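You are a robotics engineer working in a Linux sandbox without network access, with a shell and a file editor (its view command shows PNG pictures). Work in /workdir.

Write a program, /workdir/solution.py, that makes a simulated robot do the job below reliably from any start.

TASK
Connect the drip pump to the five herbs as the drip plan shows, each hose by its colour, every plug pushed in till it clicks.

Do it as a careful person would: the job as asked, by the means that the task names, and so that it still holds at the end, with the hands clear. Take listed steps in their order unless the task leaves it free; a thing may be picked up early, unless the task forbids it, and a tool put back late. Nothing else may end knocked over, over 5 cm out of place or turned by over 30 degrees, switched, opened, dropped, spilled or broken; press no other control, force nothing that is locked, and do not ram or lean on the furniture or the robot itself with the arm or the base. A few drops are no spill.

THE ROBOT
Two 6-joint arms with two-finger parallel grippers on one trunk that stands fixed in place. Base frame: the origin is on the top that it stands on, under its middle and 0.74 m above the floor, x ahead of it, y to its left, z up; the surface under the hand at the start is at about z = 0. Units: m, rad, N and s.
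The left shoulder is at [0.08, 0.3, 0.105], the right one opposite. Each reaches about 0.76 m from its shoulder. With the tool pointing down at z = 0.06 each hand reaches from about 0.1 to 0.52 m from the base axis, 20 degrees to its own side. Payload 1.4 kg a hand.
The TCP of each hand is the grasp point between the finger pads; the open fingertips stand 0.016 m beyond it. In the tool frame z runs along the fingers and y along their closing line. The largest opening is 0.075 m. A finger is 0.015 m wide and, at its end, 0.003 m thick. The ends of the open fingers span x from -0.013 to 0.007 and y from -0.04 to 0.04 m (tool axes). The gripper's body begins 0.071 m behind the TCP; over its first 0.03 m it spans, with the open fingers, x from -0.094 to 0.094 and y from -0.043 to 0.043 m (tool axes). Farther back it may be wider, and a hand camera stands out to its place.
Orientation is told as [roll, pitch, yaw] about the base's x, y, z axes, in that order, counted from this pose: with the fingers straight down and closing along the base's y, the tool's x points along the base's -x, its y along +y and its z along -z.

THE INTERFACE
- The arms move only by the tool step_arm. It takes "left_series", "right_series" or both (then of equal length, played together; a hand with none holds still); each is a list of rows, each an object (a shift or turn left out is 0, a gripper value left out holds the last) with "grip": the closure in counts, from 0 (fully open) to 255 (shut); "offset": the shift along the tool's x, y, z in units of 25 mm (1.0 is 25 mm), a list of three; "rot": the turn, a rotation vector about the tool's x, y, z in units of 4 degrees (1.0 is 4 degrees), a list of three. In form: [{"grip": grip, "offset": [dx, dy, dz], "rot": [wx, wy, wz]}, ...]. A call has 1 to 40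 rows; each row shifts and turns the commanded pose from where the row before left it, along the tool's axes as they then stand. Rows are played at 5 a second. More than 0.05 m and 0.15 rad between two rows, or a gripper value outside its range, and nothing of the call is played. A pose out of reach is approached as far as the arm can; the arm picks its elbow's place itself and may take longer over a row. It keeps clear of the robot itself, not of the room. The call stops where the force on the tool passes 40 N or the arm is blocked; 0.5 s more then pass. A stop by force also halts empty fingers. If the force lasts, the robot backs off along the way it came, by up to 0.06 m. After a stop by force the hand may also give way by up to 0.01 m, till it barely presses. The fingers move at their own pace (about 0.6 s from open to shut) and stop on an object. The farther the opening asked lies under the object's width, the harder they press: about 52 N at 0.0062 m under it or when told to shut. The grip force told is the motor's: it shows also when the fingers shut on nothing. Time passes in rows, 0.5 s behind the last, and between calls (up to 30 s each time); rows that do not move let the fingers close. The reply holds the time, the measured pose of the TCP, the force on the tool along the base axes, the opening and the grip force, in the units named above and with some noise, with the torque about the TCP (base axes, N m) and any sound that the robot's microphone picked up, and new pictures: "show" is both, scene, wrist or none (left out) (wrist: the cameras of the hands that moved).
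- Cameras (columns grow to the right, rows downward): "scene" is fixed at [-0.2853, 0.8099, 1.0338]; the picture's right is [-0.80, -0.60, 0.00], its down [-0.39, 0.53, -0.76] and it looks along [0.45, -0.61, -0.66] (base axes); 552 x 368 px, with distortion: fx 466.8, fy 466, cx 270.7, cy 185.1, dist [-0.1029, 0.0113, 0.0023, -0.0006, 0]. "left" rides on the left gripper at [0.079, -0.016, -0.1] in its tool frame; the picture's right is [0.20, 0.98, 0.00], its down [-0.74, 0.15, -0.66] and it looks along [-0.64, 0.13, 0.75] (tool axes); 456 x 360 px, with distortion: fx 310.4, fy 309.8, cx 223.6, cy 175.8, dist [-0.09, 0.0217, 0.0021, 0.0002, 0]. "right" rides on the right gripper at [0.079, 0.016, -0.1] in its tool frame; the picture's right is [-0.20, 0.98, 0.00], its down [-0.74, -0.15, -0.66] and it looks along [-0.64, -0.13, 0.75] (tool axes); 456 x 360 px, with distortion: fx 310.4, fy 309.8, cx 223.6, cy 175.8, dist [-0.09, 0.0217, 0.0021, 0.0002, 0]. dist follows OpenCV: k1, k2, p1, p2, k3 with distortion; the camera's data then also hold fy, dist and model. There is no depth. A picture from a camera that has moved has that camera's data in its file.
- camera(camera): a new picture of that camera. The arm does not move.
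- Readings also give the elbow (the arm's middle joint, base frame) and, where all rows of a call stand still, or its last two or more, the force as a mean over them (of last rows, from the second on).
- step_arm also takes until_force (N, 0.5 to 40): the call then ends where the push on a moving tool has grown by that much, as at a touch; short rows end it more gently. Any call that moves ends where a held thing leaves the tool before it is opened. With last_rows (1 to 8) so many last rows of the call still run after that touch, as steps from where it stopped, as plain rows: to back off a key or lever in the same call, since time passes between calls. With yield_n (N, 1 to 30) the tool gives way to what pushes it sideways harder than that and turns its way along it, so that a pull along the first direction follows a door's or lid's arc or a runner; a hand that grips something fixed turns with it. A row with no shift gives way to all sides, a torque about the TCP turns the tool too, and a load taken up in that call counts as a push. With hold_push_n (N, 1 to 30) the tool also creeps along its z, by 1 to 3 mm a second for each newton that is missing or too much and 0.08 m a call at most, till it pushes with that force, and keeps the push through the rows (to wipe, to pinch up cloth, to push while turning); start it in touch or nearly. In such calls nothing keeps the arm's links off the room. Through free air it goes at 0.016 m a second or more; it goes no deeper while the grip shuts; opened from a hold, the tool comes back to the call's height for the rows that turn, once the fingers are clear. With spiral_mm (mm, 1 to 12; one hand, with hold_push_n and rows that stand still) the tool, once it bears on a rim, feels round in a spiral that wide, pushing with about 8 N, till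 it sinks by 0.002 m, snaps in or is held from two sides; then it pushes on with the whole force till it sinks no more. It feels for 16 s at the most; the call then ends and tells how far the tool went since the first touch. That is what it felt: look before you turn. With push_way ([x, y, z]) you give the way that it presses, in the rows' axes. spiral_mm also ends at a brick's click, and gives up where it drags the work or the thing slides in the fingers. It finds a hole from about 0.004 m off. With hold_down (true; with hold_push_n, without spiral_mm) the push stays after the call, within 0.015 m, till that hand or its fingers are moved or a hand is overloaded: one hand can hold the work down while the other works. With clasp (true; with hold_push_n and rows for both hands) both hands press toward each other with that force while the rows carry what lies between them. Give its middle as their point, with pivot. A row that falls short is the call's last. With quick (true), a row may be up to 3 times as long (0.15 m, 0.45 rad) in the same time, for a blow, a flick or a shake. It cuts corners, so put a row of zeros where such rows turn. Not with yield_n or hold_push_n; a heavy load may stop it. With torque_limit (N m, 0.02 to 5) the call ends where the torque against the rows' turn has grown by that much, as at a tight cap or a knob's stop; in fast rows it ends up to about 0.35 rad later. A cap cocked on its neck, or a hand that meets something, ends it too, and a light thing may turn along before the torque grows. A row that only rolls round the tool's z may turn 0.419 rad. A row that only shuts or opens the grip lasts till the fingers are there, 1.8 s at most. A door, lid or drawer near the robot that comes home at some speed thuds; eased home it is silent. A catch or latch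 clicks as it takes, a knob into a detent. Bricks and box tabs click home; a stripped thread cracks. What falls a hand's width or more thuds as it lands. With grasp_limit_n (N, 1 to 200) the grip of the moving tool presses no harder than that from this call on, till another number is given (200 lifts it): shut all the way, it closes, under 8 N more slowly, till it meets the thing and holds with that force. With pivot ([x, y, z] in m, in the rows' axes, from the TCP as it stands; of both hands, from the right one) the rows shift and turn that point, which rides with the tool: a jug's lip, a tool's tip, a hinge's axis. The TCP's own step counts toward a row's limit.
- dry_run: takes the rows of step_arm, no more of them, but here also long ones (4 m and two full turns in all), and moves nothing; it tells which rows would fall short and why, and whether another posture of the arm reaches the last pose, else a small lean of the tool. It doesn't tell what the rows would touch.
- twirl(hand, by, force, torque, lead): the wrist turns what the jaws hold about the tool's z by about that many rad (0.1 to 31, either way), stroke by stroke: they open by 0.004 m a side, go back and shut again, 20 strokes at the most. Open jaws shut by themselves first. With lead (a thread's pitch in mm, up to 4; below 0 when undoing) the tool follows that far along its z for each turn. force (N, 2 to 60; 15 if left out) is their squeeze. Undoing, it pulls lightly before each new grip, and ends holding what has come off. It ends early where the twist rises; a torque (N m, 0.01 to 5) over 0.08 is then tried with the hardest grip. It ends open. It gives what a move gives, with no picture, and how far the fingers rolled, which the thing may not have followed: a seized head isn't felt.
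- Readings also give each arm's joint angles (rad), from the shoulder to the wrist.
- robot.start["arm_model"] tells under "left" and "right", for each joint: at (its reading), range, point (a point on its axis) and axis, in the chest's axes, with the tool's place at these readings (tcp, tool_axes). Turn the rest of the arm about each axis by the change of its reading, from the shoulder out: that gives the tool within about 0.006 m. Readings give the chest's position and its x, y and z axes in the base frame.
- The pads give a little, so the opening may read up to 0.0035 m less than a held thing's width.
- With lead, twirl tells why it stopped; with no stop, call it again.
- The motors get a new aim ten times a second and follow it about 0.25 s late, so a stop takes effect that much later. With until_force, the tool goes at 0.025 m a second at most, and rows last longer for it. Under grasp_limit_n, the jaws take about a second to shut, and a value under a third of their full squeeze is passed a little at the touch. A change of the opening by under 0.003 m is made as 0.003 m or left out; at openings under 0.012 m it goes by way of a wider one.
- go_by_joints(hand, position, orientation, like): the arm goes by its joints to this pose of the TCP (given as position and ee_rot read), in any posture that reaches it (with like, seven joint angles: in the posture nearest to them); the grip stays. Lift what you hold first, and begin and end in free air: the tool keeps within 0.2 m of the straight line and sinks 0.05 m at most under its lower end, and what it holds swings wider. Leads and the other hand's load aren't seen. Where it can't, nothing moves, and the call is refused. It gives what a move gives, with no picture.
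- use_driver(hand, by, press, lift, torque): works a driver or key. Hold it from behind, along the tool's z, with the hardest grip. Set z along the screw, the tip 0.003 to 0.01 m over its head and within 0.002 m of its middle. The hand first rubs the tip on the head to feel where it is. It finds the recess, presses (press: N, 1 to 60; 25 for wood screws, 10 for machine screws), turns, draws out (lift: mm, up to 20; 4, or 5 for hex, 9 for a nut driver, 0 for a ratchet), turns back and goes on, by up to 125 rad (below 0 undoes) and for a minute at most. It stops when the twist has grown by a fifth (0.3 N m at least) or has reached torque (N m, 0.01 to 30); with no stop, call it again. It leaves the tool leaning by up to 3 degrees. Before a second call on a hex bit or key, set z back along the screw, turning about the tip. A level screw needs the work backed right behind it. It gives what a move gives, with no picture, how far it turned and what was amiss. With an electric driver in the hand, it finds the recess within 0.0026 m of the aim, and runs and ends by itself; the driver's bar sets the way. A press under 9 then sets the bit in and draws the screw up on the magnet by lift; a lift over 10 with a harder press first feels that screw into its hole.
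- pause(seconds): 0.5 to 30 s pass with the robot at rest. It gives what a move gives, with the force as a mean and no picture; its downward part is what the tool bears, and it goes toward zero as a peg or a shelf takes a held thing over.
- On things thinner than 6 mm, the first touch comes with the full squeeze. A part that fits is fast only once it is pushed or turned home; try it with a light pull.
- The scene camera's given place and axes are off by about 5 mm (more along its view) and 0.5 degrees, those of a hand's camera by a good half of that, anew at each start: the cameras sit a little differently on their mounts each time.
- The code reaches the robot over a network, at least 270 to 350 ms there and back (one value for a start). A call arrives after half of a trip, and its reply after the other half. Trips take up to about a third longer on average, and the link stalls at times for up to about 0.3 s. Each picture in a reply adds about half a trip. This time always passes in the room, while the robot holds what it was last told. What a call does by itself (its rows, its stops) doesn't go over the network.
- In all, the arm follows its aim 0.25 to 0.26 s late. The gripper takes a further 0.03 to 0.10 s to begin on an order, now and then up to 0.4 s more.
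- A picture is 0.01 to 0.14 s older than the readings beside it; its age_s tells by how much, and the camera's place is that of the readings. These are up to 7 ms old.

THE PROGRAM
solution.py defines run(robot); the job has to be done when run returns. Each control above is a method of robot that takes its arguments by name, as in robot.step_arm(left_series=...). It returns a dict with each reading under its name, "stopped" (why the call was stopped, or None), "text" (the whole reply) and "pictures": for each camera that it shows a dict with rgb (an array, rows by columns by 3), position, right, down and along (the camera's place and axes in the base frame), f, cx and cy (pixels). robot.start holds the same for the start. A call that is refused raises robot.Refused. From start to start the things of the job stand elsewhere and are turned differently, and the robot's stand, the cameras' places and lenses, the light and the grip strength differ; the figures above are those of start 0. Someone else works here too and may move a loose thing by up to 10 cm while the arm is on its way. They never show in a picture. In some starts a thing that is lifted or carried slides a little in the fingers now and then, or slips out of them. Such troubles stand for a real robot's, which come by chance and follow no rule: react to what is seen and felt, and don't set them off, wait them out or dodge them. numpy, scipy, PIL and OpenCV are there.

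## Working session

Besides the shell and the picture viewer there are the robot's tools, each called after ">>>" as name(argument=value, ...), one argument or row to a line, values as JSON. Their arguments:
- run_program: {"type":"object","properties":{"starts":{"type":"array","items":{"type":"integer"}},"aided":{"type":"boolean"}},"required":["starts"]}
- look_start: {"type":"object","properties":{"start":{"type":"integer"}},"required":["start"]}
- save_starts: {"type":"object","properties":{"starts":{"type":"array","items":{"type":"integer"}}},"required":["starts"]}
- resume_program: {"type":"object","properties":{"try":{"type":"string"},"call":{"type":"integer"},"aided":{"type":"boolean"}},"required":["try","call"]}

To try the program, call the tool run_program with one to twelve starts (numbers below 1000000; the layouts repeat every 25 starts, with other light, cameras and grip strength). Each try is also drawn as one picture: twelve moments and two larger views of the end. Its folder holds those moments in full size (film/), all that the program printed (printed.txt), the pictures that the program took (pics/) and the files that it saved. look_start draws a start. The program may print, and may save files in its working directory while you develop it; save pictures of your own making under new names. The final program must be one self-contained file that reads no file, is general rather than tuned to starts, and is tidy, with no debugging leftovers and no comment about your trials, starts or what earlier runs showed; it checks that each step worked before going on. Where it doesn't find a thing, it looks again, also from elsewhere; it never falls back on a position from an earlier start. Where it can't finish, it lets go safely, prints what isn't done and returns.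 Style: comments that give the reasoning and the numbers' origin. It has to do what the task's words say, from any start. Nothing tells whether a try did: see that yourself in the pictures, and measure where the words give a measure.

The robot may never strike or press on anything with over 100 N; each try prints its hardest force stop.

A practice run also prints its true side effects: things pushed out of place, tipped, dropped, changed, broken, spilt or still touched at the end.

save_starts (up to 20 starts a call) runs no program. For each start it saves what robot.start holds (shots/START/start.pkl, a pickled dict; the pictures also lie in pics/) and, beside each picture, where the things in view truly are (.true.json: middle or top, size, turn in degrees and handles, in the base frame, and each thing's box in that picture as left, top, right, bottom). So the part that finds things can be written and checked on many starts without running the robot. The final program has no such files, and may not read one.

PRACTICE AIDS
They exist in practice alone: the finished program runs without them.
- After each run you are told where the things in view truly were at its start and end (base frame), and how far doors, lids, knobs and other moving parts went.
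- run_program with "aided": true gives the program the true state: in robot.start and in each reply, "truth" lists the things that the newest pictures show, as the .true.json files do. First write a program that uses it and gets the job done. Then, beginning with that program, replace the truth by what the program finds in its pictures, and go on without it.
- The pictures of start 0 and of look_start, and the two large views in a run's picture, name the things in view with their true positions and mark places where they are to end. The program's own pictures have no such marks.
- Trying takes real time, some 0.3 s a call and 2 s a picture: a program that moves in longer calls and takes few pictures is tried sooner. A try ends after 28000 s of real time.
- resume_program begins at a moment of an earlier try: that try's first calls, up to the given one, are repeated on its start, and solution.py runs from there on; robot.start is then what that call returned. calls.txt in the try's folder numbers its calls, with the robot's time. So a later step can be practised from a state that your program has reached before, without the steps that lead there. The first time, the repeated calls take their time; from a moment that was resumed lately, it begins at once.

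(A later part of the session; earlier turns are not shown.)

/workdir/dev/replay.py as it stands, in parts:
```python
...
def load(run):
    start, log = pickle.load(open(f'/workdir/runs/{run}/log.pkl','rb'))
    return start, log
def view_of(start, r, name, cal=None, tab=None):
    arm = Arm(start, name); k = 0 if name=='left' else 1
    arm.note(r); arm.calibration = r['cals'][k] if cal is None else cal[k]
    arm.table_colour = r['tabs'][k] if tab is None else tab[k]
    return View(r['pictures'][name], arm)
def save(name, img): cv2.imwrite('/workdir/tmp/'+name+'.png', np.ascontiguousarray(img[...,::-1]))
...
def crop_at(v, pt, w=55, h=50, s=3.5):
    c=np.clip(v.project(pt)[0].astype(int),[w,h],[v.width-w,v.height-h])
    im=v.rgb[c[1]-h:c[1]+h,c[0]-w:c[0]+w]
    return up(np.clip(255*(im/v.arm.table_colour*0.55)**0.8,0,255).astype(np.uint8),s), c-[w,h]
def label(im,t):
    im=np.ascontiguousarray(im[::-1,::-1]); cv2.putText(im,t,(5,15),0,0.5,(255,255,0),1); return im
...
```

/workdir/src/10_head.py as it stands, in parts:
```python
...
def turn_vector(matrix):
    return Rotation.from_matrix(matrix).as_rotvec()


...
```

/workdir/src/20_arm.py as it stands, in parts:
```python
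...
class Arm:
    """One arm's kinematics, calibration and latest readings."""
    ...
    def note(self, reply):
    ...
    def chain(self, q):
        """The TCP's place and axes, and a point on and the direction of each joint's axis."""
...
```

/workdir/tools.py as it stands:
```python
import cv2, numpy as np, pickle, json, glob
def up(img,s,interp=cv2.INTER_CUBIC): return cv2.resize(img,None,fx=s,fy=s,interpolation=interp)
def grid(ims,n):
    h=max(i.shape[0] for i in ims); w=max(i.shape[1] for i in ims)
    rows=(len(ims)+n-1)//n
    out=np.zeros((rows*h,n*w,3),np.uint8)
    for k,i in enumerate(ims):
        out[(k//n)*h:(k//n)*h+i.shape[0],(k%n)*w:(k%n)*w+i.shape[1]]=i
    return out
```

View /workdir/tmp/p.png

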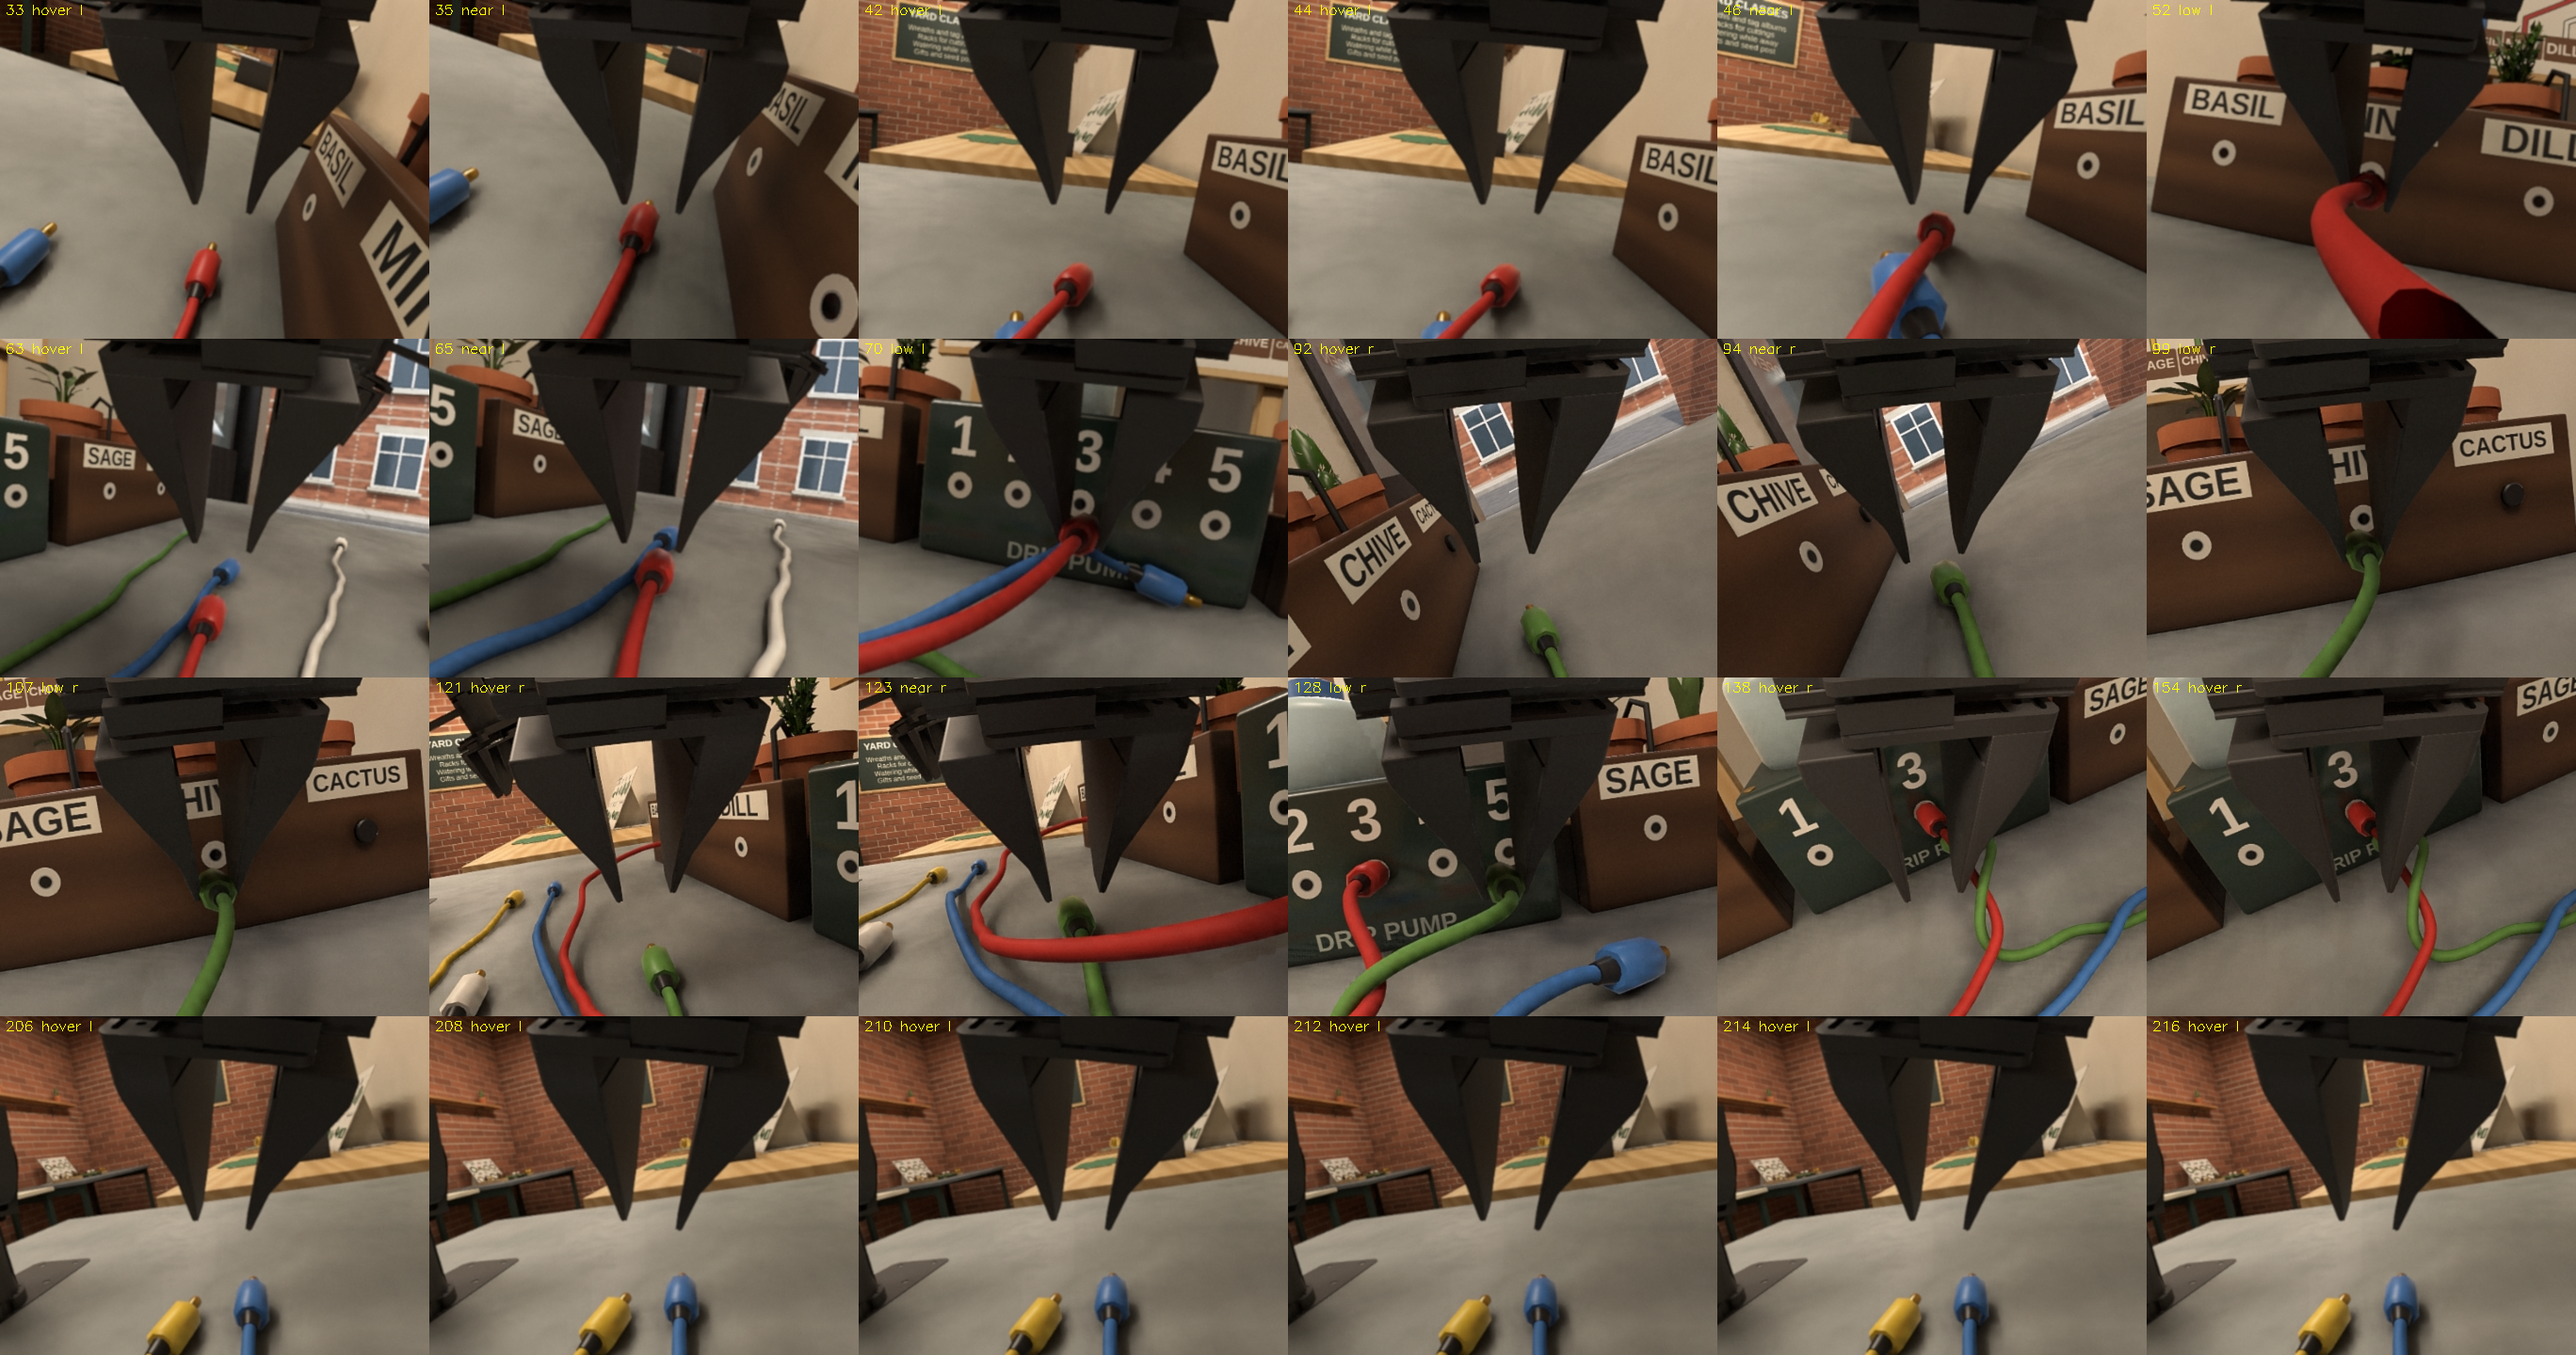

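```bash
cd /workdir && cat > dev/pickset.py <<'EOF'
# builds tmp/pickset.pkl: hover + near pictures of aided runs with the true plug pose
exec(open('/workdir/dev/replay.py').read())
import sys
items=[]
for d in sorted(sum((glob.glob(f'/workdir/runs/{p}_*') for p in sys.argv[1:]),[])):
    run=d.split('/')[-1]
    start,log=load(run)
    st={k:v for k,v in start.items() if k!='pictures'}
    for i,r in enumerate(log):
        if r['tag']=='near' and r['pictures']:
            name=list(r['pictures'])[0]; v=view_of(start,r,name)
            j=i-1
            while log[j]['tag']!='hover' or not log[j]['pictures']: j-=1
            P=[t for t in r.get('truth',[]) if 'plug' in t['name']]
            if not P: continue
            t=min(P,key=lambda t:np.linalg.norm(np.array(t['centre'])-v.tool[0]-[0.01,0,-0.03]))
            if np.linalg.norm(np.array(t['centre'])-v.tool[0])>0.06: continue
            items.append(dict(run=run,i=i,name=name,start=st,near=r,hover=log[j],t=t,colour=t['name'].split()[0]))
pickle.dump(items,open('/workdir/tmp/pickset.pkl','wb')); print(len(items)); print(items[0]['t'])
EOF
python dev/pickset.py 022 && cat > tmp/a.py <<'EOF'
exec(open('/workdir/dev/replay.py').read())
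items=pickle.load(open('/workdir/tmp/pickset.pkl','rb'))
ims=[]
for k in range(0,len(items),4):
    it=items[k]
    for w in ('hover','near'):
        v=view_of(it['start'],it[w],it['name'])
        c=np.array(it['t']['centre'])-[0.009,0,0]
        im,o=crop_at(v,c,45,55,3)
        ims.append(label(im,f"{k} {w} tilt {np.degrees(np.arccos(-v.tool[1][2,2])):.0f} p {it['t'].get('tilt',90)-90:.0f}"))
save('p',grid(ims[:24],8))
EOF
python tmp/a.py
```

```text
49
{'name': 'blue plug', 'centre': [0.393, 0.094, 0.008], 'size': [0.016, 0.016, 0.047], 'yaw': 40.0, 'tilt': 90, 'foot_top_z': [0.0, 0.016]}
```

View /workdir/tmp/p.png

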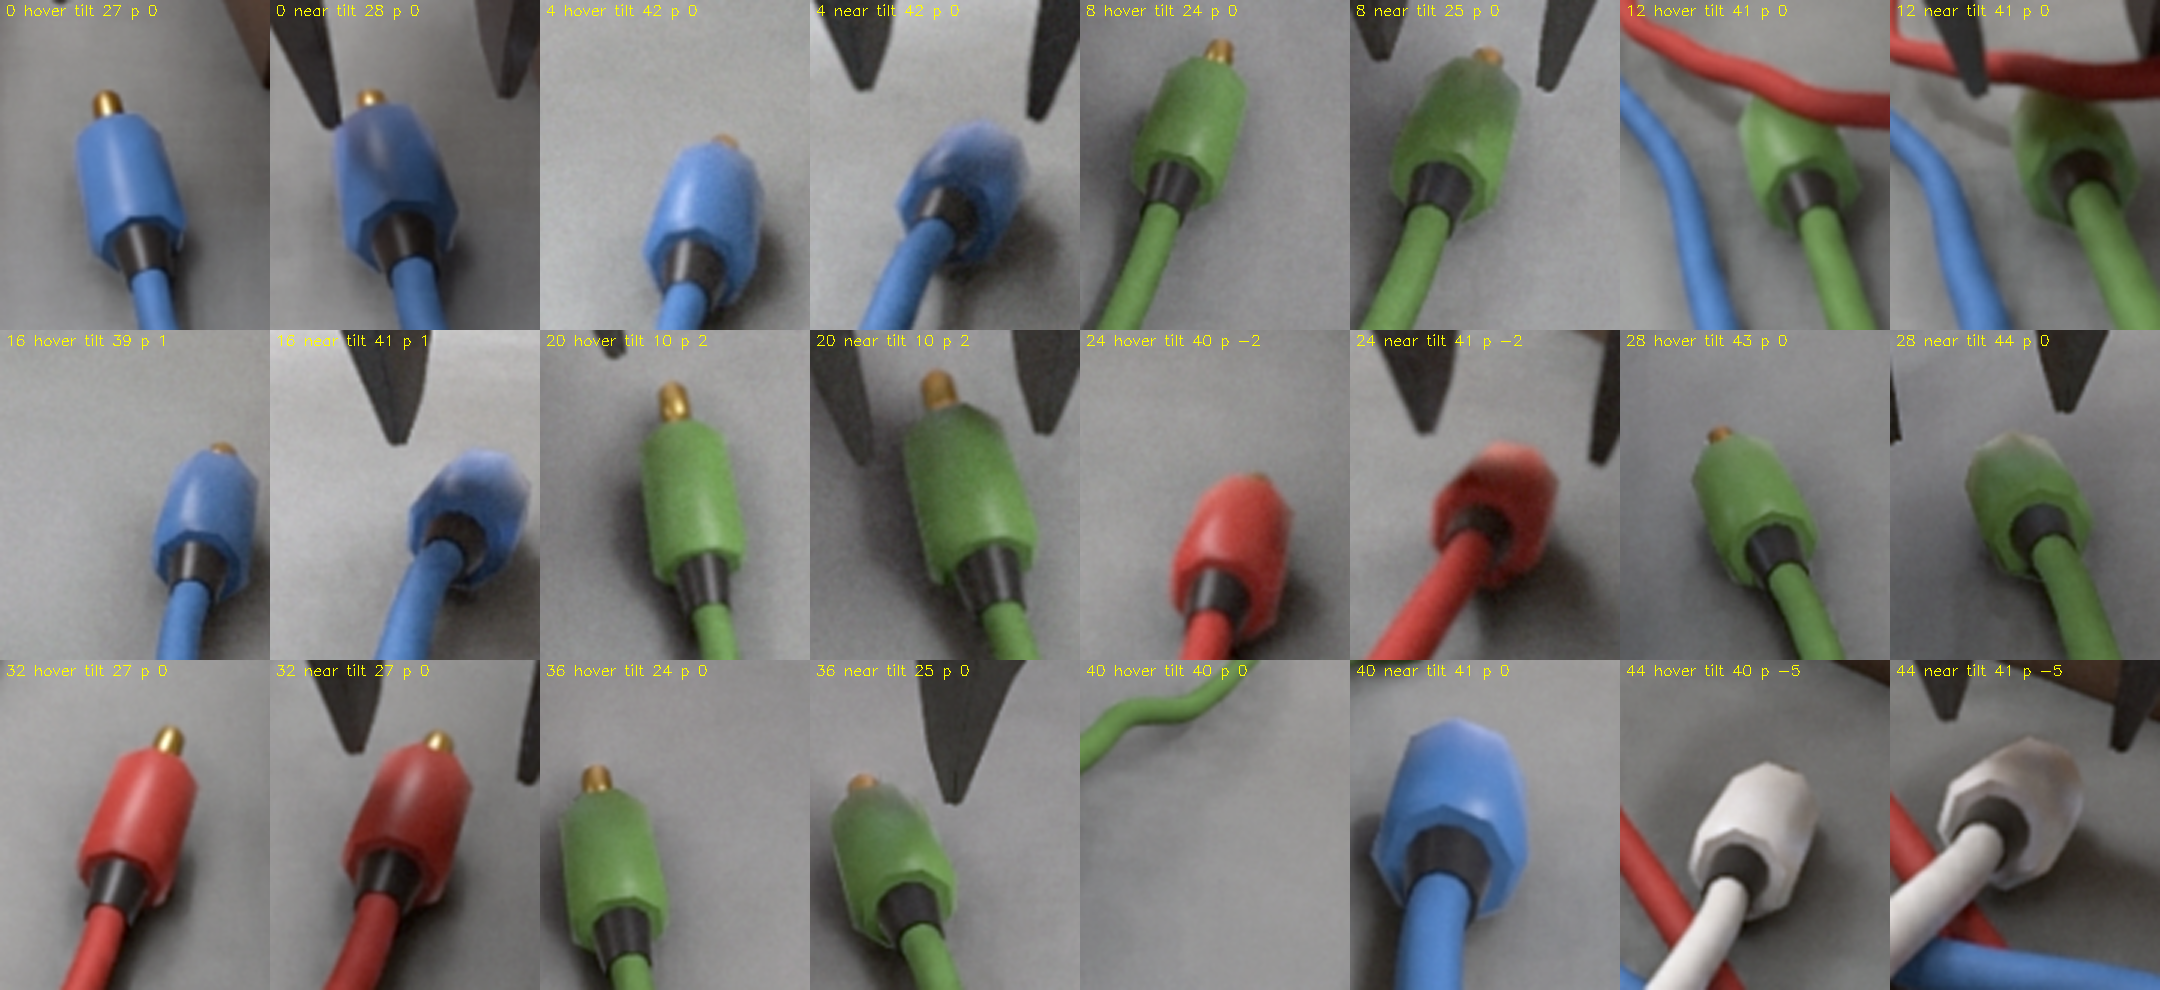

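```bash
cd /workdir && for s in 0 3 5 11 14 18; do echo "== $s"; awk '/spiral/{ if(l) print l, "->", f; l=($2=="None"?"NONE":"sank") " " substr($0,index($0,"tip")); f="" } /^     F/{ if($2!=3) f=$2 " " substr($0,index($0,"tip"),24) (index($0,"snap")?" snap":"") } /blocked/{f=f " BLOCKED"} END{print l,"->",f}' runs/022_start$s/printed.txt | cut -c1-130; done
```

```text
== 0
sank tip [11.4 -0.1 -4.2] twist [2.  7.2 1.6]  -> 28 tip [12.1  0.5 -1. ] twi BLOCKED BLOCKED
== 3
sank tip [19.4  2.3 -0.7] twist [0.  1.6 0.3] heard: snap -> 
sank tip [14.4  0.7 -2.5] twist [ 0.7  2.8 -1.9]  -> 28 tip [21.4  4.3 -3. ] twi snap
NONE tip [ -1.9  -2.1 -18.8] twist [ 2.7 14.2 -0. ]  -> 
sank tip [ 9.3  0.4 -5.3] twist [-1.6  9.6 -0.9]  -> 18 tip [10.2 -1.5 -0.9] twi snap
NONE tip [17.6 -0.9  2.3] twist [-5.1  0.5  0.9]  -> 
sank tip [17.9 -3.1 -0.2] twist [-2.1  1.   0.8]  -> 28 tip [19.5 -6.6 -1.7] twi
sank tip [17.4 -2.2 -1.8] twist [-0.1  4.1  3. ]  -> 28 tip [19.9 -6.1 -2.5] twi
== 5
sank tip [ 8.1  1.8 -3.3] twist [-0.1  1.5 -0.1]  -> 25 tip [ 9.1  2.8 -1.3] twi BLOCKED
sank tip [16.   1.8 -1.1] twist [-0.   1.9 -0.3]  -> 28 tip [19.1  1.5  1.6] twi snap
NONE tip [13.7  0.4 -1.6] twist [ 6.4  6.3 -2.4]  -> 
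sank tip [11.9  0.2 -1.2] twist [ 3.9  5.5 -1.8]  -> 28 tip [14.6  0.2 -0.1] twi snap
sank tip [11.7 -1.  -0.3] twist [-0.9  2.6  0.1] heard: snap -> 
sank tip [ 8.3 -0.7 -3.8] twist [-0.8  6.   1.2]  -> 28 tip [12.7  0.4 -0.4] twi snap
sank tip [ 8.9  0.7 -4. ] twist [ 0.5  2.1 -0.9]  -> 28 tip [14.4  0.1 -2. ] twi snap
NONE tip [ -1.4  -1.7 -18.8] twist [ 3.5 14.3 -2.3]  -> 
sank tip [ 6.1  1.7 -1.7] twist [ 0.7  3.5 -0.5]  -> 25 tip [6.2 1.6 0.1] twist  BLOCKED
sank tip [12.3  2.1 -1.1] twist [ 0.2  3.4 -0.8] heard: snap -> 
NONE tip [ -0.2  -3.2 -14.3] twist [ 2.7 10.5 -3.8]  -> 
sank tip [11.6  1.2  0.4] twist [ 1.6  3.2 -1.6] heard: snap -> 
sank tip [ 8.5 -0.2 -0.3] twist [-1.1  6.7  2.5]  -> 18 tip [15.5 -3.6 -0.9] twi snap
== 11
sank tip [18.   2.1 -2.4] twist [0.1 2.8 0. ] heard: snap -> 
sank tip [12.4  3.6 -1.2] twist [ 1.7  3.  -1. ]  -> 25 tip [15.5  3.3 -1.3] twi snap
NONE tip [-1.8  2.8 -7.7] twist [-1.8 14.7  1.3]  -> 
NONE tip [-1.4  5.2 -7.2] twist [-2.9 14.   1.8]  -> 
NONE tip [ -1.5   1.2 -15.5] twist [-0.1 14.9  1.5]  -> 
sank tip [14.1 -0.4 -4.7] twist [-0.6  4.7  0.5] heard: snap ->  BLOCKED BLOCKED
sank tip [ 7.3 -0.6 -3.4] twist [-1.1  2.3  0.8]  -> 28 tip [14.3 -1.6 -2.6] twi snap
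sank tip [13.3 -0.6 -3.6] twist [-1.   3.8  0.4]  -> 28 tip [15.2  0.6  0.4] twi snap
sank tip [14.9  2.3 -0.6] twist [ 2.4  3.4 -1.7]  -> 25 tip [16.2  1.9  0.1] twi snap
sank tip [10.7  0.2 -3.7] twist [ 3.   9.5 -0.8] heard: snap -> 
sank tip [ 7.6  0.6 -1.3] twist [ 3.4  5.4 -1.9]  -> 28 tip [12.4  1.6 -1.3] twi snap
== 14
NONE tip [ 13.3  -4.1 -20.4] twist [-2.8 11.6  1. ]  -> 
NONE tip [25.3  4.7 -1.5] twist [-0.3  8.5 -0.5]  -> 
NONE tip [39.6 -1.6 -6. ] twist [-5.   6.4  0.8]  -> 
== 18
NONE tip [ 13.3  -2.  -19.5] twist [-1.6 14.9  0.2]  -> 
NONE tip [ 28.   -2.3 -20.3] twist [-2.5 12.4 -0.2]  -> 
NONE tip [27.3 -3.5 -3. ] twist [ 1.2  9.3 -0.5]  -> 
```

```bash
cd /workdir && cat > tmp/a.py <<'EOF'
exec(open('/workdir/dev/replay.py').read())
seen=set()
for s in (0,3,5,11,14,18):
    start,log=load(f'022_start{s}')
    for r in log:
        if r['tag']=='spiral' and 'spiral' in r['text'].lower() or r['tag']=='spiral' and r['stopped']:
            t=[l for l in r['text'].splitlines() if not l.startswith(('left_','right_','time','chest'))]
            key=t[0][:60] if t else ''
            if key not in seen: seen.add(key); print(s,t)
start,log=load('022_start0')
for i,r in enumerate(log):
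    if r['tag']=='spiral' and not r['stopped'] and log[i-1]['tag']=='before':
        print([l for l in r['text'].splitlines() if not l.startswith(('left_','right_','time','chest'))]); break
start,log=load('022_start3')
for i,r in enumerate(log):
    if r['tag']=='spiral' and not r['stopped'] and log[i-1]['tag']=='before':
        print([l for l in r['text'].splitlines() if not l.startswith(('left_','right_','time','chest'))]); 
EOF
python tmp/a.py | cut -c1-600
```

```text
0 ["left joints allow a turn about the tool's z of: [1.745, -2.443]", 'the left tool went since the first touch: [0.0057, -0.0015, 0.0029]', 'stopped in row 3 (left hand): it sank and bears again, or is held from two sides; the commanded pose is now the measured one']
3 ["left joints allow a turn about the tool's z of: [2.269, -1.92]", 'the left tool went since the first touch: [0.0053, 0.0003, 0.0006]', 'heard: snap', 'stopped in row 3 (left hand): it sank and bears again, or is held from two sides; the commanded pose is now the measured one']
3 ["left joints allow a turn about the tool's z of: [2.967, -1.222]", 'the left tool went since the first touch: [0.007, 0.0017, -0.001]', 'stopped in row 3 (left hand): it sank and bears again, or is held from two sides; the commanded pose is now the measured one']
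3 ["right joints allow a turn about the tool's z of: [2.269, -1.92]", 'the right tool went since the first touch: [0.0056, 0.0005, 0.0004]', 'stopped in row 3 (right hand): it sank and bears again, or is held from two sides; the commanded pose is now the measured one']
3 ["right joints allow a turn about the tool's z of: [1.396, -2.618]", 'the right tool went since the first touch: [0.0081, -0.0017, -0.0019]', 'stops so far: 1, the hardest at 40 N', 'stopped in row 3 (right hand): it sank and bears again, or is held from two sides; the commanded pose is now the measured one']
5 ["left joints allow a turn about the tool's z of: [2.094, -2.094]", 'the left tool went since the first touch: [0.0055, 0.002, 0.0008]', 'stopped in row 3 (left hand): it sank and bears again, or is held from two sides; the commanded pose is now the measured one']
5 ["left joints allow a turn about the tool's z of: [2.793, -1.396]", 'the left tool went since the first touch: [0.0054, -0.0001, 0.0011]', 'stops so far: 1', 'stopped in row 3 (left hand): it sank and bears again, or is held from two sides; the commanded pose is now the measured one']
5 ["right joints allow a turn about the tool's z of: [1.92, -2.269]", 'the right tool went since the first touch: [0.0051, -0.0001, 0.0007]', 'heard: snap', 'stops so far: 1', 'stopped in row 3 (right hand): it sank and bears again, or is held from two sides; the commanded pose is now the measured one']
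5 ["left joints allow a turn about the tool's z of: [2.618, -1.571]", 'the left tool went since the first touch: [0.0064, -0.0018, 0.0]', 'stops so far: 1', 'stopped in row 3 (left hand): it sank and bears again, or is held from two sides; the commanded pose is now the measured one']
5 ["right joints allow a turn about the tool's z of: [1.222, -2.793]", 'the right tool went since the first touch: [0.0073, -0.0025, 0.0005]', 'stops so far: 2', 'stopped in row 3 (right hand): it sank and bears again, or is held from two sides; the commanded pose is now the measured one']
["right joints allow a turn about the tool's z of: [2.269, -1.92]", 'the right tool went since the first touch: [0.0029, -0.0019, -0.0036]']
["right joints allow a turn about the tool's z of: [1.396, -2.618]", 'the right tool went since the first touch: [0.0025, 0.0002, -0.0006]', 'stops so far: 1, the hardest at 40 N']
```

```bash
cd /workdir && for s in 3 5 11; do echo "== $s"; awk '/spiral/{ if(n) print n, f; n=0; f="" } /^     F/{ if($2!=3){n++; f=(index($0,"snap")?" snap":" -")} } END{print n,f}' runs/022_start$s/printed.txt | tr '\n' ';'; echo; done; grep -A14 "tip \[ 8.3 -0.7 -3.8\]" runs/022_start5/printed.txt | cut -c1-120;  grep -B3 -A14 "tip \[ 8.1  1.8 -3.3\]" runs/022_start5/printed.txt | cut -c1-150; grep -B3 -A14 "tip \[11.4 -0.1 -4.2\]" runs/022_start0/printed.txt | cut -c1-150
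```

```text
== 3
10  snap;4  snap;11  -;11  -;
== 5
6  -;9  snap;9  snap;10  snap;11  snap;6  -;4  snap;
== 11
6  snap;10  snap;9  snap;6  snap;10  snap;
   spiral stopped in row 3 (left hand): it sank and bears again, or is tip [ 8.3 -0.7 -3.8] twist [-0.8  6.   1.2] 
     F 4 tip [ 7.7  0.5 -2.7] twist [-0.3  0.4  1. ]  [ 0.1 -0.2 -0.4]
     F 9 tip [ 7.9  0.6 -2.6] twist [-0.2  0.1  0.7]  [ 0.2 -0.2 -0.7]
     F 14 tip [ 8.1 -0.2 -2.3] twist [-0.1  0.1  0.5]  [ 0.2 -0.3 -0.9]
     F 18 tip [ 8.  -0.4 -2. ] twist [-0.   0.2  0.2]  [ 0.2 -0.3 -1. ]
     F 22 tip [ 8.3  0.2 -1.9] twist [0.2 0.2 0.2]  [ 0.1 -0.4 -1. ]
     F 25 tip [ 8.2  0.4 -1.8] twist [ 0.2  0.2 -0.1]  [ 0.1 -0.5 -1. ]
     F 28 tip [ 7.9  0.5 -2.1] twist [ 0.1  0.3 -0.2]  [ 0.  -0.6 -0.9]
     F 28 tip [ 8.   0.1 -1.4] twist [-0.1 -1.8 -0.3]  [ 0.1 -0.9 -0.8]
     F 28 tip [ 9.2 -0.2 -0.8] twist [ 0.5 -1.   1.1]  [-0.1 -0.5 -0.3]
     F 28 tip [12.7  0.4 -0.4] twist [0.1 1.6 0.3] heard: snap [-0.2 -0.1 -0.4]
     F 3 tip [12.4  1.1 -1.1] twist [-0.3  0.4  0.2] heard: snap [-0.1 -0.3 -0.5]
socket 0 blue t 674
  found blue [296.  50.   8.] yaw -77 pitch 0.0 q 0.00 match 0.63 0.45 0.65 moved 50
  take left seat [-1.8  0.  15.7] tilt 41.0 skew 0.0 roll 0 -> 0 t 678
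   miss [ 0.5 -0.6 -0.1] gap 0.0146
   expect  seat [-1.2  0.  14.8] tilt 42.1 skew 0.0 roll 0
   in hand seat [-1.3  1.  15.9] tilt 45.1 skew 1.4 roll 0 q 0.47 ring [ 0.  -0.9 -0. ] q 0.76
   spiral stopped in row 3 (left hand): it sank and bears again, or is tip [ 8.1  1.8 -3.3] twist [-0.1  1.5 -0.1] 
     F 4 tip [ 8.1  2.2 -3.1] twist [0.1 0.1 0.1]  [-0.  -0.1 -0. ]
     F 9 tip [ 8.1  2.6 -2.6] twist [0.1 0.2 0.1]  [-0.1 -0.1 -0.1]
     F 14 tip [ 8.2  3.5 -2.3] twist [0.2 0.  0.1]  [-0.2 -0.1 -0.1]
     F 18 tip [ 8.6  3.4 -1.8] twist [-0.1  0.   0.1]  [-0.1 -0.2 -0.1]
     F 22 tip [ 8.6  2.2 -1.6] twist [-0.1  0.  -0.1]  [-0.1 -0.2 -0.1]
     F 25 tip [ 9.1  2.8 -1.3] twist [ 0.   0.1 -0.1]  [-0.1 -0.2 -0.1]
Trying again: the left arm stopped: stopped in row 3 (left hand): the arm was blocked; the commanded pose is now the measured one.
  found red [368. 391.   8.] yaw 47 pitch 0.0 q 0.00 match 0.83 0.17 0.41 moved 63
  take left seat [-1.8  0.  15.7] tilt 41.0 skew 0.0 roll 0 -> 6 t 181
   seen ['red [370. 393.   8.] yaw 42 pitch 0.0 q 0.00']
   fit  red [370. 394.   7.] yaw 44 pitch -5.1 q 0.50
      settle [ 4.9 -0.2 -0.2] [-0.5 -1.   0.4] [-6. -3. 12.]
   miss [ 4.9 -0.2 -0.2] gap 0.0152
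   expect  seat [-2.  0. 16.] tilt 46.6 skew 0.0 roll 0
   expect  seat [-0.7  0.  14.3] tilt 43.3 skew 0.0 roll 0
      settle [-2.7 -2.1 -1. ] [-0.2  0.7  0. ] [-0. -1.  2.]
   in hand seat [-1.6  0.7 19.1] tilt 45.9 skew 0.3 roll 0 q 0.38 ring [-0.2  0.3 -0.3] q 0.74
   spiral stopped in row 3 (left hand): it sank and bears again, or is tip [11.4 -0.1 -4.2] twist [2.  7.2 1.6] 
     F 4 tip [11.3  1.1 -3.5] twist [-0.   0.5  1. ]  [ 0.  -0.2 -0.4]
     F 9 tip [11.4  0.7 -2.7] twist [-0.3 -0.   0.7]  [ 0.1 -0.2 -0.7]
     F 14 tip [11.7  0.8 -2.1] twist [-0.3 -0.2  0.6]  [ 0.2 -0.1 -0.9]
     F 18 tip [11.8  1.2 -1.6] twist [-0.1 -0.1  0. ]  [ 0.3 -0.1 -0.9]
     F 22 tip [11.8  1.1 -1.4] twist [ 0.1  0.  -0.1]  [ 0.2 -0.1 -0.9]
     F 25 tip [11.9  0.7 -1.2] twist [ 0.1  0.1 -0.1]  [ 0.2 -0.1 -0.9]
     F 28 tip [12.1  0.5 -1. ] twist [ 0.3  0.1 -0.1]  [ 0.  -0.2 -0.8]
Trying again: the left arm stopped: stopped in row 1 (left hand): the arm was blocked; the commanded pose is now the measured one.
Traceback (most recent call last):
  File "solution.py", line 1399, in seat
    self.attempt(index)
    ~~~~~~~~~~~~^^^^^^^
  File "solution.py", line 1379, in attempt
    hand.insert(colour, index)
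```

```bash
cd /workdir && cat > tmp/a.py <<'EOF'
exec(open('/workdir/dev/replay.py').read())
for s in (0,3,5,11):
    start,log=load(f'022_start{s}')
    rows=[]
    for i,r in enumerate(log):
        if r['tag']!='push': continue
        for k,name in enumerate(('left','right')):
            arm=Arm(start,name); arm.note(r)
            lag=r['commands'][k]-arm.q
            if np.abs(lag).max()>0.2:
                d=r['aims'][k][0]-arm.read[0]; a=turn_vector(r['aims'][k][1]@arm.read[1].T)
                rows.append((np.linalg.norm(d),f"{s} {i} {name[0]} y {arm.read[0][1]:.2f} lag {np.round(lag,3)} d {np.linalg.norm(d)*1000:.0f} a {np.linalg.norm(a):.2f} F {np.round(r[name+'_ft_force'])} {'BLOCKED' if r['stopped'] else ''}"))
    rows.sort(reverse=True)
    for k,(_,t) in enumerate(rows):
        if k<4 or 'BLOCKED' in t: print(t)
EOF
python tmp/a.py
```

```text
0 93 l y 0.38 lag [-0.001 -0.005 -0.032 -0.376 -0.075 -0.006] d 108 a 0.42 F [-20.   2. -11.] 
0 94 l y 0.38 lag [-0.008 -0.026  0.015 -0.446 -0.092 -0.003] d 108 a 0.47 F [-1.  0. -5.] BLOCKED
0 92 l y 0.38 lag [ 0.    -0.004 -0.029 -0.335 -0.065 -0.008] d 97 a 0.38 F [-23.  -2. -10.] 
0 91 l y 0.38 lag [ 0.    -0.003 -0.026 -0.295 -0.058 -0.011] d 85 a 0.33 F [-16.  -4. -12.] 
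3 85 l y -0.05 lag [-0.028 -0.002 -0.02  -0.251  0.203 -0.003] d 77 a 0.35 F [-29.   8.  -6.] 
3 115 r y -0.33 lag [ 0.    -0.004 -0.027 -0.251 -0.019 -0.006] d 75 a 0.28 F [-16.   2. -10.] 
3 82 l y -0.05 lag [-0.023  0.002 -0.011 -0.26   0.224 -0.004] d 75 a 0.36 F [-23.  -5.   6.] 
3 84 l y -0.05 lag [-0.025  0.006 -0.029 -0.224  0.208  0.028] d 72 a 0.35 F [-29.   8.  -3.] 
5 61 l y 0.33 lag [ 0.003 -0.012 -0.031 -0.402 -0.028 -0.003] d 116 a 0.45 F [ 3.  0. -4.] BLOCKED
5 340 l y 0.23 lag [-0.006 -0.011 -0.03  -0.408  0.056  0.   ] d 116 a 0.45 F [ 2. -1. -6.] BLOCKED
5 88 l y 0.33 lag [ 0.003 -0.009 -0.025 -0.372 -0.025  0.005] d 105 a 0.41 F [-12.   2. -10.] 
5 90 l y 0.33 lag [ 0.006 -0.009 -0.036 -0.347 -0.02   0.015] d 105 a 0.39 F [-19.   1. -20.] 
11 257 l y 0.43 lag [ 0.007 -0.005 -0.039 -0.332 -0.095  0.019] d 100 a 0.38 F [-22.  -2. -16.] 
11 255 l y 0.43 lag [ 0.006 -0.007 -0.021 -0.367 -0.102 -0.006] d 100 a 0.41 F [-18.  -1.  -7.] 
11 256 l y 0.43 lag [ 0.004 -0.005 -0.017 -0.359 -0.1   -0.006] d 95 a 0.40 F [-11.   1.  -2.] 
11 254 l y 0.43 lag [ 0.006 -0.007 -0.018 -0.33  -0.091 -0.007] d 90 a 0.37 F [-15.  -0.  -5.] 
```

```bash
cd /workdir && cat > tmp/a.py <<'EOF'
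exec(open('/workdir/dev/replay.py').read())
for s,lo,hi in ((5,53,62),(5,80,93),(3,73,87),(11,248,260)):
    start,log=load(f'022_start{s}'); print()
    for i in range(lo,hi):
        r=log[i]
        if r['tag']!='push': continue
        name='left';k=0
        arm=Arm(start,name); arm.note(r)
        lag=r['commands'][k]-arm.q
        _,_,P,D=arm.chain(arm.q)
        J=np.vstack([np.cross(D,arm.read[0]-P).T,D.T])
        w=np.r_[r[name+'_ft_force'],r[name+'_ft_torque']]
        m=r.get(name+'_mean force')
        print(i,'lag',np.round(lag*1000),'F',np.round(w[:3]),'T',np.round(w[3:],2),'tau',np.round(-J.T@w,1),'snap' in r['text'])
EOF
python tmp/a.py
```

```text
55 lag [  0.  -2.  -2. -59.  -6.   0.] F [-1. -0.  4.] T [-0.01  0.07  0.02] tau [-0.   1.2  1.   0.2  0.  -0. ] False
56 lag [  -1.   -3.   -5. -131.  -13.   -1.] F [-7. -0. -3.] T [-0.04  0.25  0.01] tau [ 0.1 -1.7 -3.7 -2.1 -0.  -0. ] False
57 lag [   1.   -4.  -14. -194.  -19.   -1.] F [-4.  0. -5.] T [0.02 0.42 0.07] tau [ 0.2 -2.3 -3.4 -1.8 -0.2 -0. ] False
58 lag [  -0.   -6.  -16. -251.  -21.   -5.] F [-12.  -0.  -7.] T [-0.02  0.23  0.02] tau [ 0.3 -3.2 -6.5 -3.5 -0.2 -0. ] False
59 lag [  -2.   -5.  -24. -303.  -24.   -6.] F [-18.  -0. -10.] T [-0.04  0.42  0.01] tau [ 0.4 -4.5 -9.5 -5.3 -0.2 -0. ] False
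60 lag [   4.  -10.  -23. -347.  -23.   -1.] F [-17.  -2. -11.] T [0.07 0.65 0.05] tau [ -0.1  -5.1 -10.   -5.6  -0.1  -0.1] False
61 lag [   3.  -12.  -31. -402.  -28.   -3.] F [ 3.  0. -4.] T [0.05 0.27 0.  ] tau [ 0.1 -1.5 -0.9 -0.3 -0.1  0.1] False

82 lag [  3.  -2.   5. -69.  -3.   6.] F [-0. -1.  1.] T [ 0.01  0.   -0.03] tau [-0.3  0.4  0.4  0.1  0.1 -0. ] False
83 lag [   1.   -3.   -3. -127.  -12.    3.] F [-5. -2. -3.] T [ 0.05 -0.01  0.04] tau [-0.4 -1.1 -2.6 -1.4  0.1 -0.1] False
84 lag [  -0.   -5.   -9. -191.  -18.    0.] F [-9. -0. -9.] T [0.04 0.2  0.07] tau [ 0.2 -3.5 -6.1 -3.2 -0.2 -0. ] False
85 lag [  -3.   -6.  -15. -241.  -21.    0.] F [-13.  -1. -10.] T [0.01 0.2  0.03] tau [-0.1 -4.3 -8.2 -4.3 -0.  -0.1] False
86 lag [  -1.   -6.  -20. -292.  -23.    2.] F [-12.   0.  -7.] T [ 0.    0.32 -0.01] tau [ 0.5 -3.4 -6.8 -3.7 -0.3  0. ] False
87 lag [   1.   -8.  -21. -335.  -21.    6.] F [-17.   0. -10.] T [-0.05  0.44 -0.03] tau [ 0.6 -4.7 -9.5 -5.2 -0.3  0. ] False
88 lag [   3.   -9.  -25. -372.  -25.    5.] F [-12.   2. -10.] T [ 0.    0.58 -0.01] tau [ 1.1 -4.5 -8.1 -4.4 -0.6  0.1] False
89 lag [   1.  -15.  -12. -368.  -27.    5.] F [-4.  2. -9.] T [0.03 0.61 0.03] tau [ 0.8 -3.9 -5.3 -2.8 -0.5  0.1] False
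90 lag [   6.   -9.  -36. -347.  -20.   15.] F [-19.   1. -20.] T [ 0.04  0.39 -0.06] tau [  0.9  -8.  -13.7  -7.   -0.5   0.2] True
91 lag [ -5.  -1.  -8. -34. -21.  -8.] F [-4. -1. -6.] T [0.   0.05 0.08] tau [-0.2 -2.3 -3.4 -1.7  0.  -0.1] False
92 lag [ -3.  -1.  -6. -35. -19.  -6.] F [-3. -1. -1.] T [ 0.01 -0.02  0.04] tau [-0.2 -0.6 -1.4 -0.7  0.1 -0.1] False

76 lag [ -3.   0.  -1. -40.  32.  17.] F [-1. -4.  3.] T [ 0.06  0.08 -0.09] tau [-1.8  1.3  1.4  0.6  0.5 -0.1] False
77 lag [ -8.   0.  -5. -83.  71.  14.] F [-4. -6.  3.] T [ 0.09  0.14 -0.07] tau [-3.5  1.5  1.6  0.7  1.  -0.2] False
78 lag [ -12.   -1.   -6. -131.  110.   13.] F [-12.  -1.   2.] T [ 0.08  0.18 -0.04] tau [-4.5  0.6 -1.3 -1.4  1.3  0.1] False
79 lag [ -15.   -3.   -0. -175.  143.    6.] F [-16.   1.  -1.] T [ 0.12  0.23 -0.05] tau [-5.4 -0.9 -3.1 -2.4  1.7  0.2] False
80 lag [ -18.   -1.   -6. -208.  176.    2.] F [-16.  -5.   3.] T [ 0.04  0.36 -0.11] tau [-7.6  1.1 -0.6 -1.1  2.3 -0.1] False
81 lag [ -20.    0.  -10. -234.  200.   -0.] F [-20.  -5.   6.] T [ 0.04  0.42 -0.08] tau [-8.7  2.4 -0.2 -1.3  2.5 -0.1] False
82 lag [ -23.    2.  -11. -260.  224.   -4.] F [-23.  -5.   6.] T [-0.03  0.49 -0.05] tau [-9.8  2.  -0.9 -1.7  2.9 -0.2] False
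83 lag [ -19.    6.  -10. -250.  222.   -3.] F [-21.  -4.   6.] T [ 0.05  0.94 -0.12] tau [-9.   2.1 -0.7 -1.7  2.8 -0.1] False
84 lag [ -25.    6.  -29. -224.  208.   28.] F [-29.   8.  -3.] T [-0.06  0.42 -0.2 ] tau [-7.7 -2.5 -7.4 -5.3  2.5  0.5] False
85 lag [ -28.   -2.  -20. -251.  203.   -3.] F [-29.   8.  -6.] T [-0.08  0.1  -0.04] tau [-7.3 -3.7 -8.3 -5.6  2.4  0.4] True
86 lag [ -3.   2.   0. -26.  32.  -2.] F [-3. -4.  5.] T [ 0.07  0.07 -0.05] tau [-2.6  2.2  2.1  0.8  0.6 -0.1] False

249 lag [ -2.   4.  -3. -56. -26.  -9.] F [-2.  0.  8.] T [0.   0.74 0.05] tau [ 0.3  2.2  2.   0.2 -0.2  0. ] False
250 lag [  -3.    1.  -10. -113.  -45.  -13.] F [-9. -4. -4.] T [0.03 0.2  0.13] tau [ 0.1 -1.9 -4.6 -2.7 -0.2 -0.2] False
251 lag [  -1.   -2.  -12. -183.  -60.  -14.] F [-16.  -6.  -4.] T [0.12 0.11 0.06] tau [ 0.2 -2.3 -6.9 -4.  -0.2 -0.2] False
252 lag [   5.   -3.  -15. -236.  -67.  -13.] F [-12.  -2.  -6.] T [0.02 0.37 0.13] tau [ 0.8 -2.8 -5.9 -3.4 -0.6 -0.2] False
253 lag [   3.   -5.  -17. -288.  -81.  -10.] F [-16.  -1.  -7.] T [-0.01  0.27  0.05] tau [ 1.6 -3.3 -7.3 -4.1 -0.9 -0.1] False
254 lag [   6.   -7.  -18. -330.  -91.   -7.] F [-15.  -0.  -5.] T [0.   0.43 0.07] tau [ 2.  -2.9 -6.6 -3.9 -1.  -0.1] False
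255 lag [   6.   -7.  -21. -367. -102.   -6.] F [-18.  -1.  -7.] T [-0.06  0.61  0.03] tau [ 1.9 -3.7 -8.1 -4.8 -1.  -0.1] False
256 lag [   4.   -5.  -17. -359. -100.   -6.] F [-11.   1.  -2.] T [-0.02  0.99  0.11] tau [ 1.9 -1.9 -4.3 -2.9 -1.1 -0. ] False
257 lag [   7.   -5.  -39. -332.  -95.   19.] F [-22.  -2. -16.] T [ 0.17  0.33 -0.05] tau [  2.1  -6.7 -12.4  -6.5  -1.3   0.1] True
258 lag [ -3.   2. -11. -27. -26. -12.] F [-4. -3. -6.] T [0.08 0.06 0.08] tau [-0.5 -2.4 -3.8 -1.9  0.  -0.1] False
259 lag [ -3.   2. -12. -29. -26. -12.] F [-1. -1. -1.] T [-0.02 -0.01  0.  ] tau [-0.1 -0.3 -0.7 -0.4  0.1 -0. ] False
```

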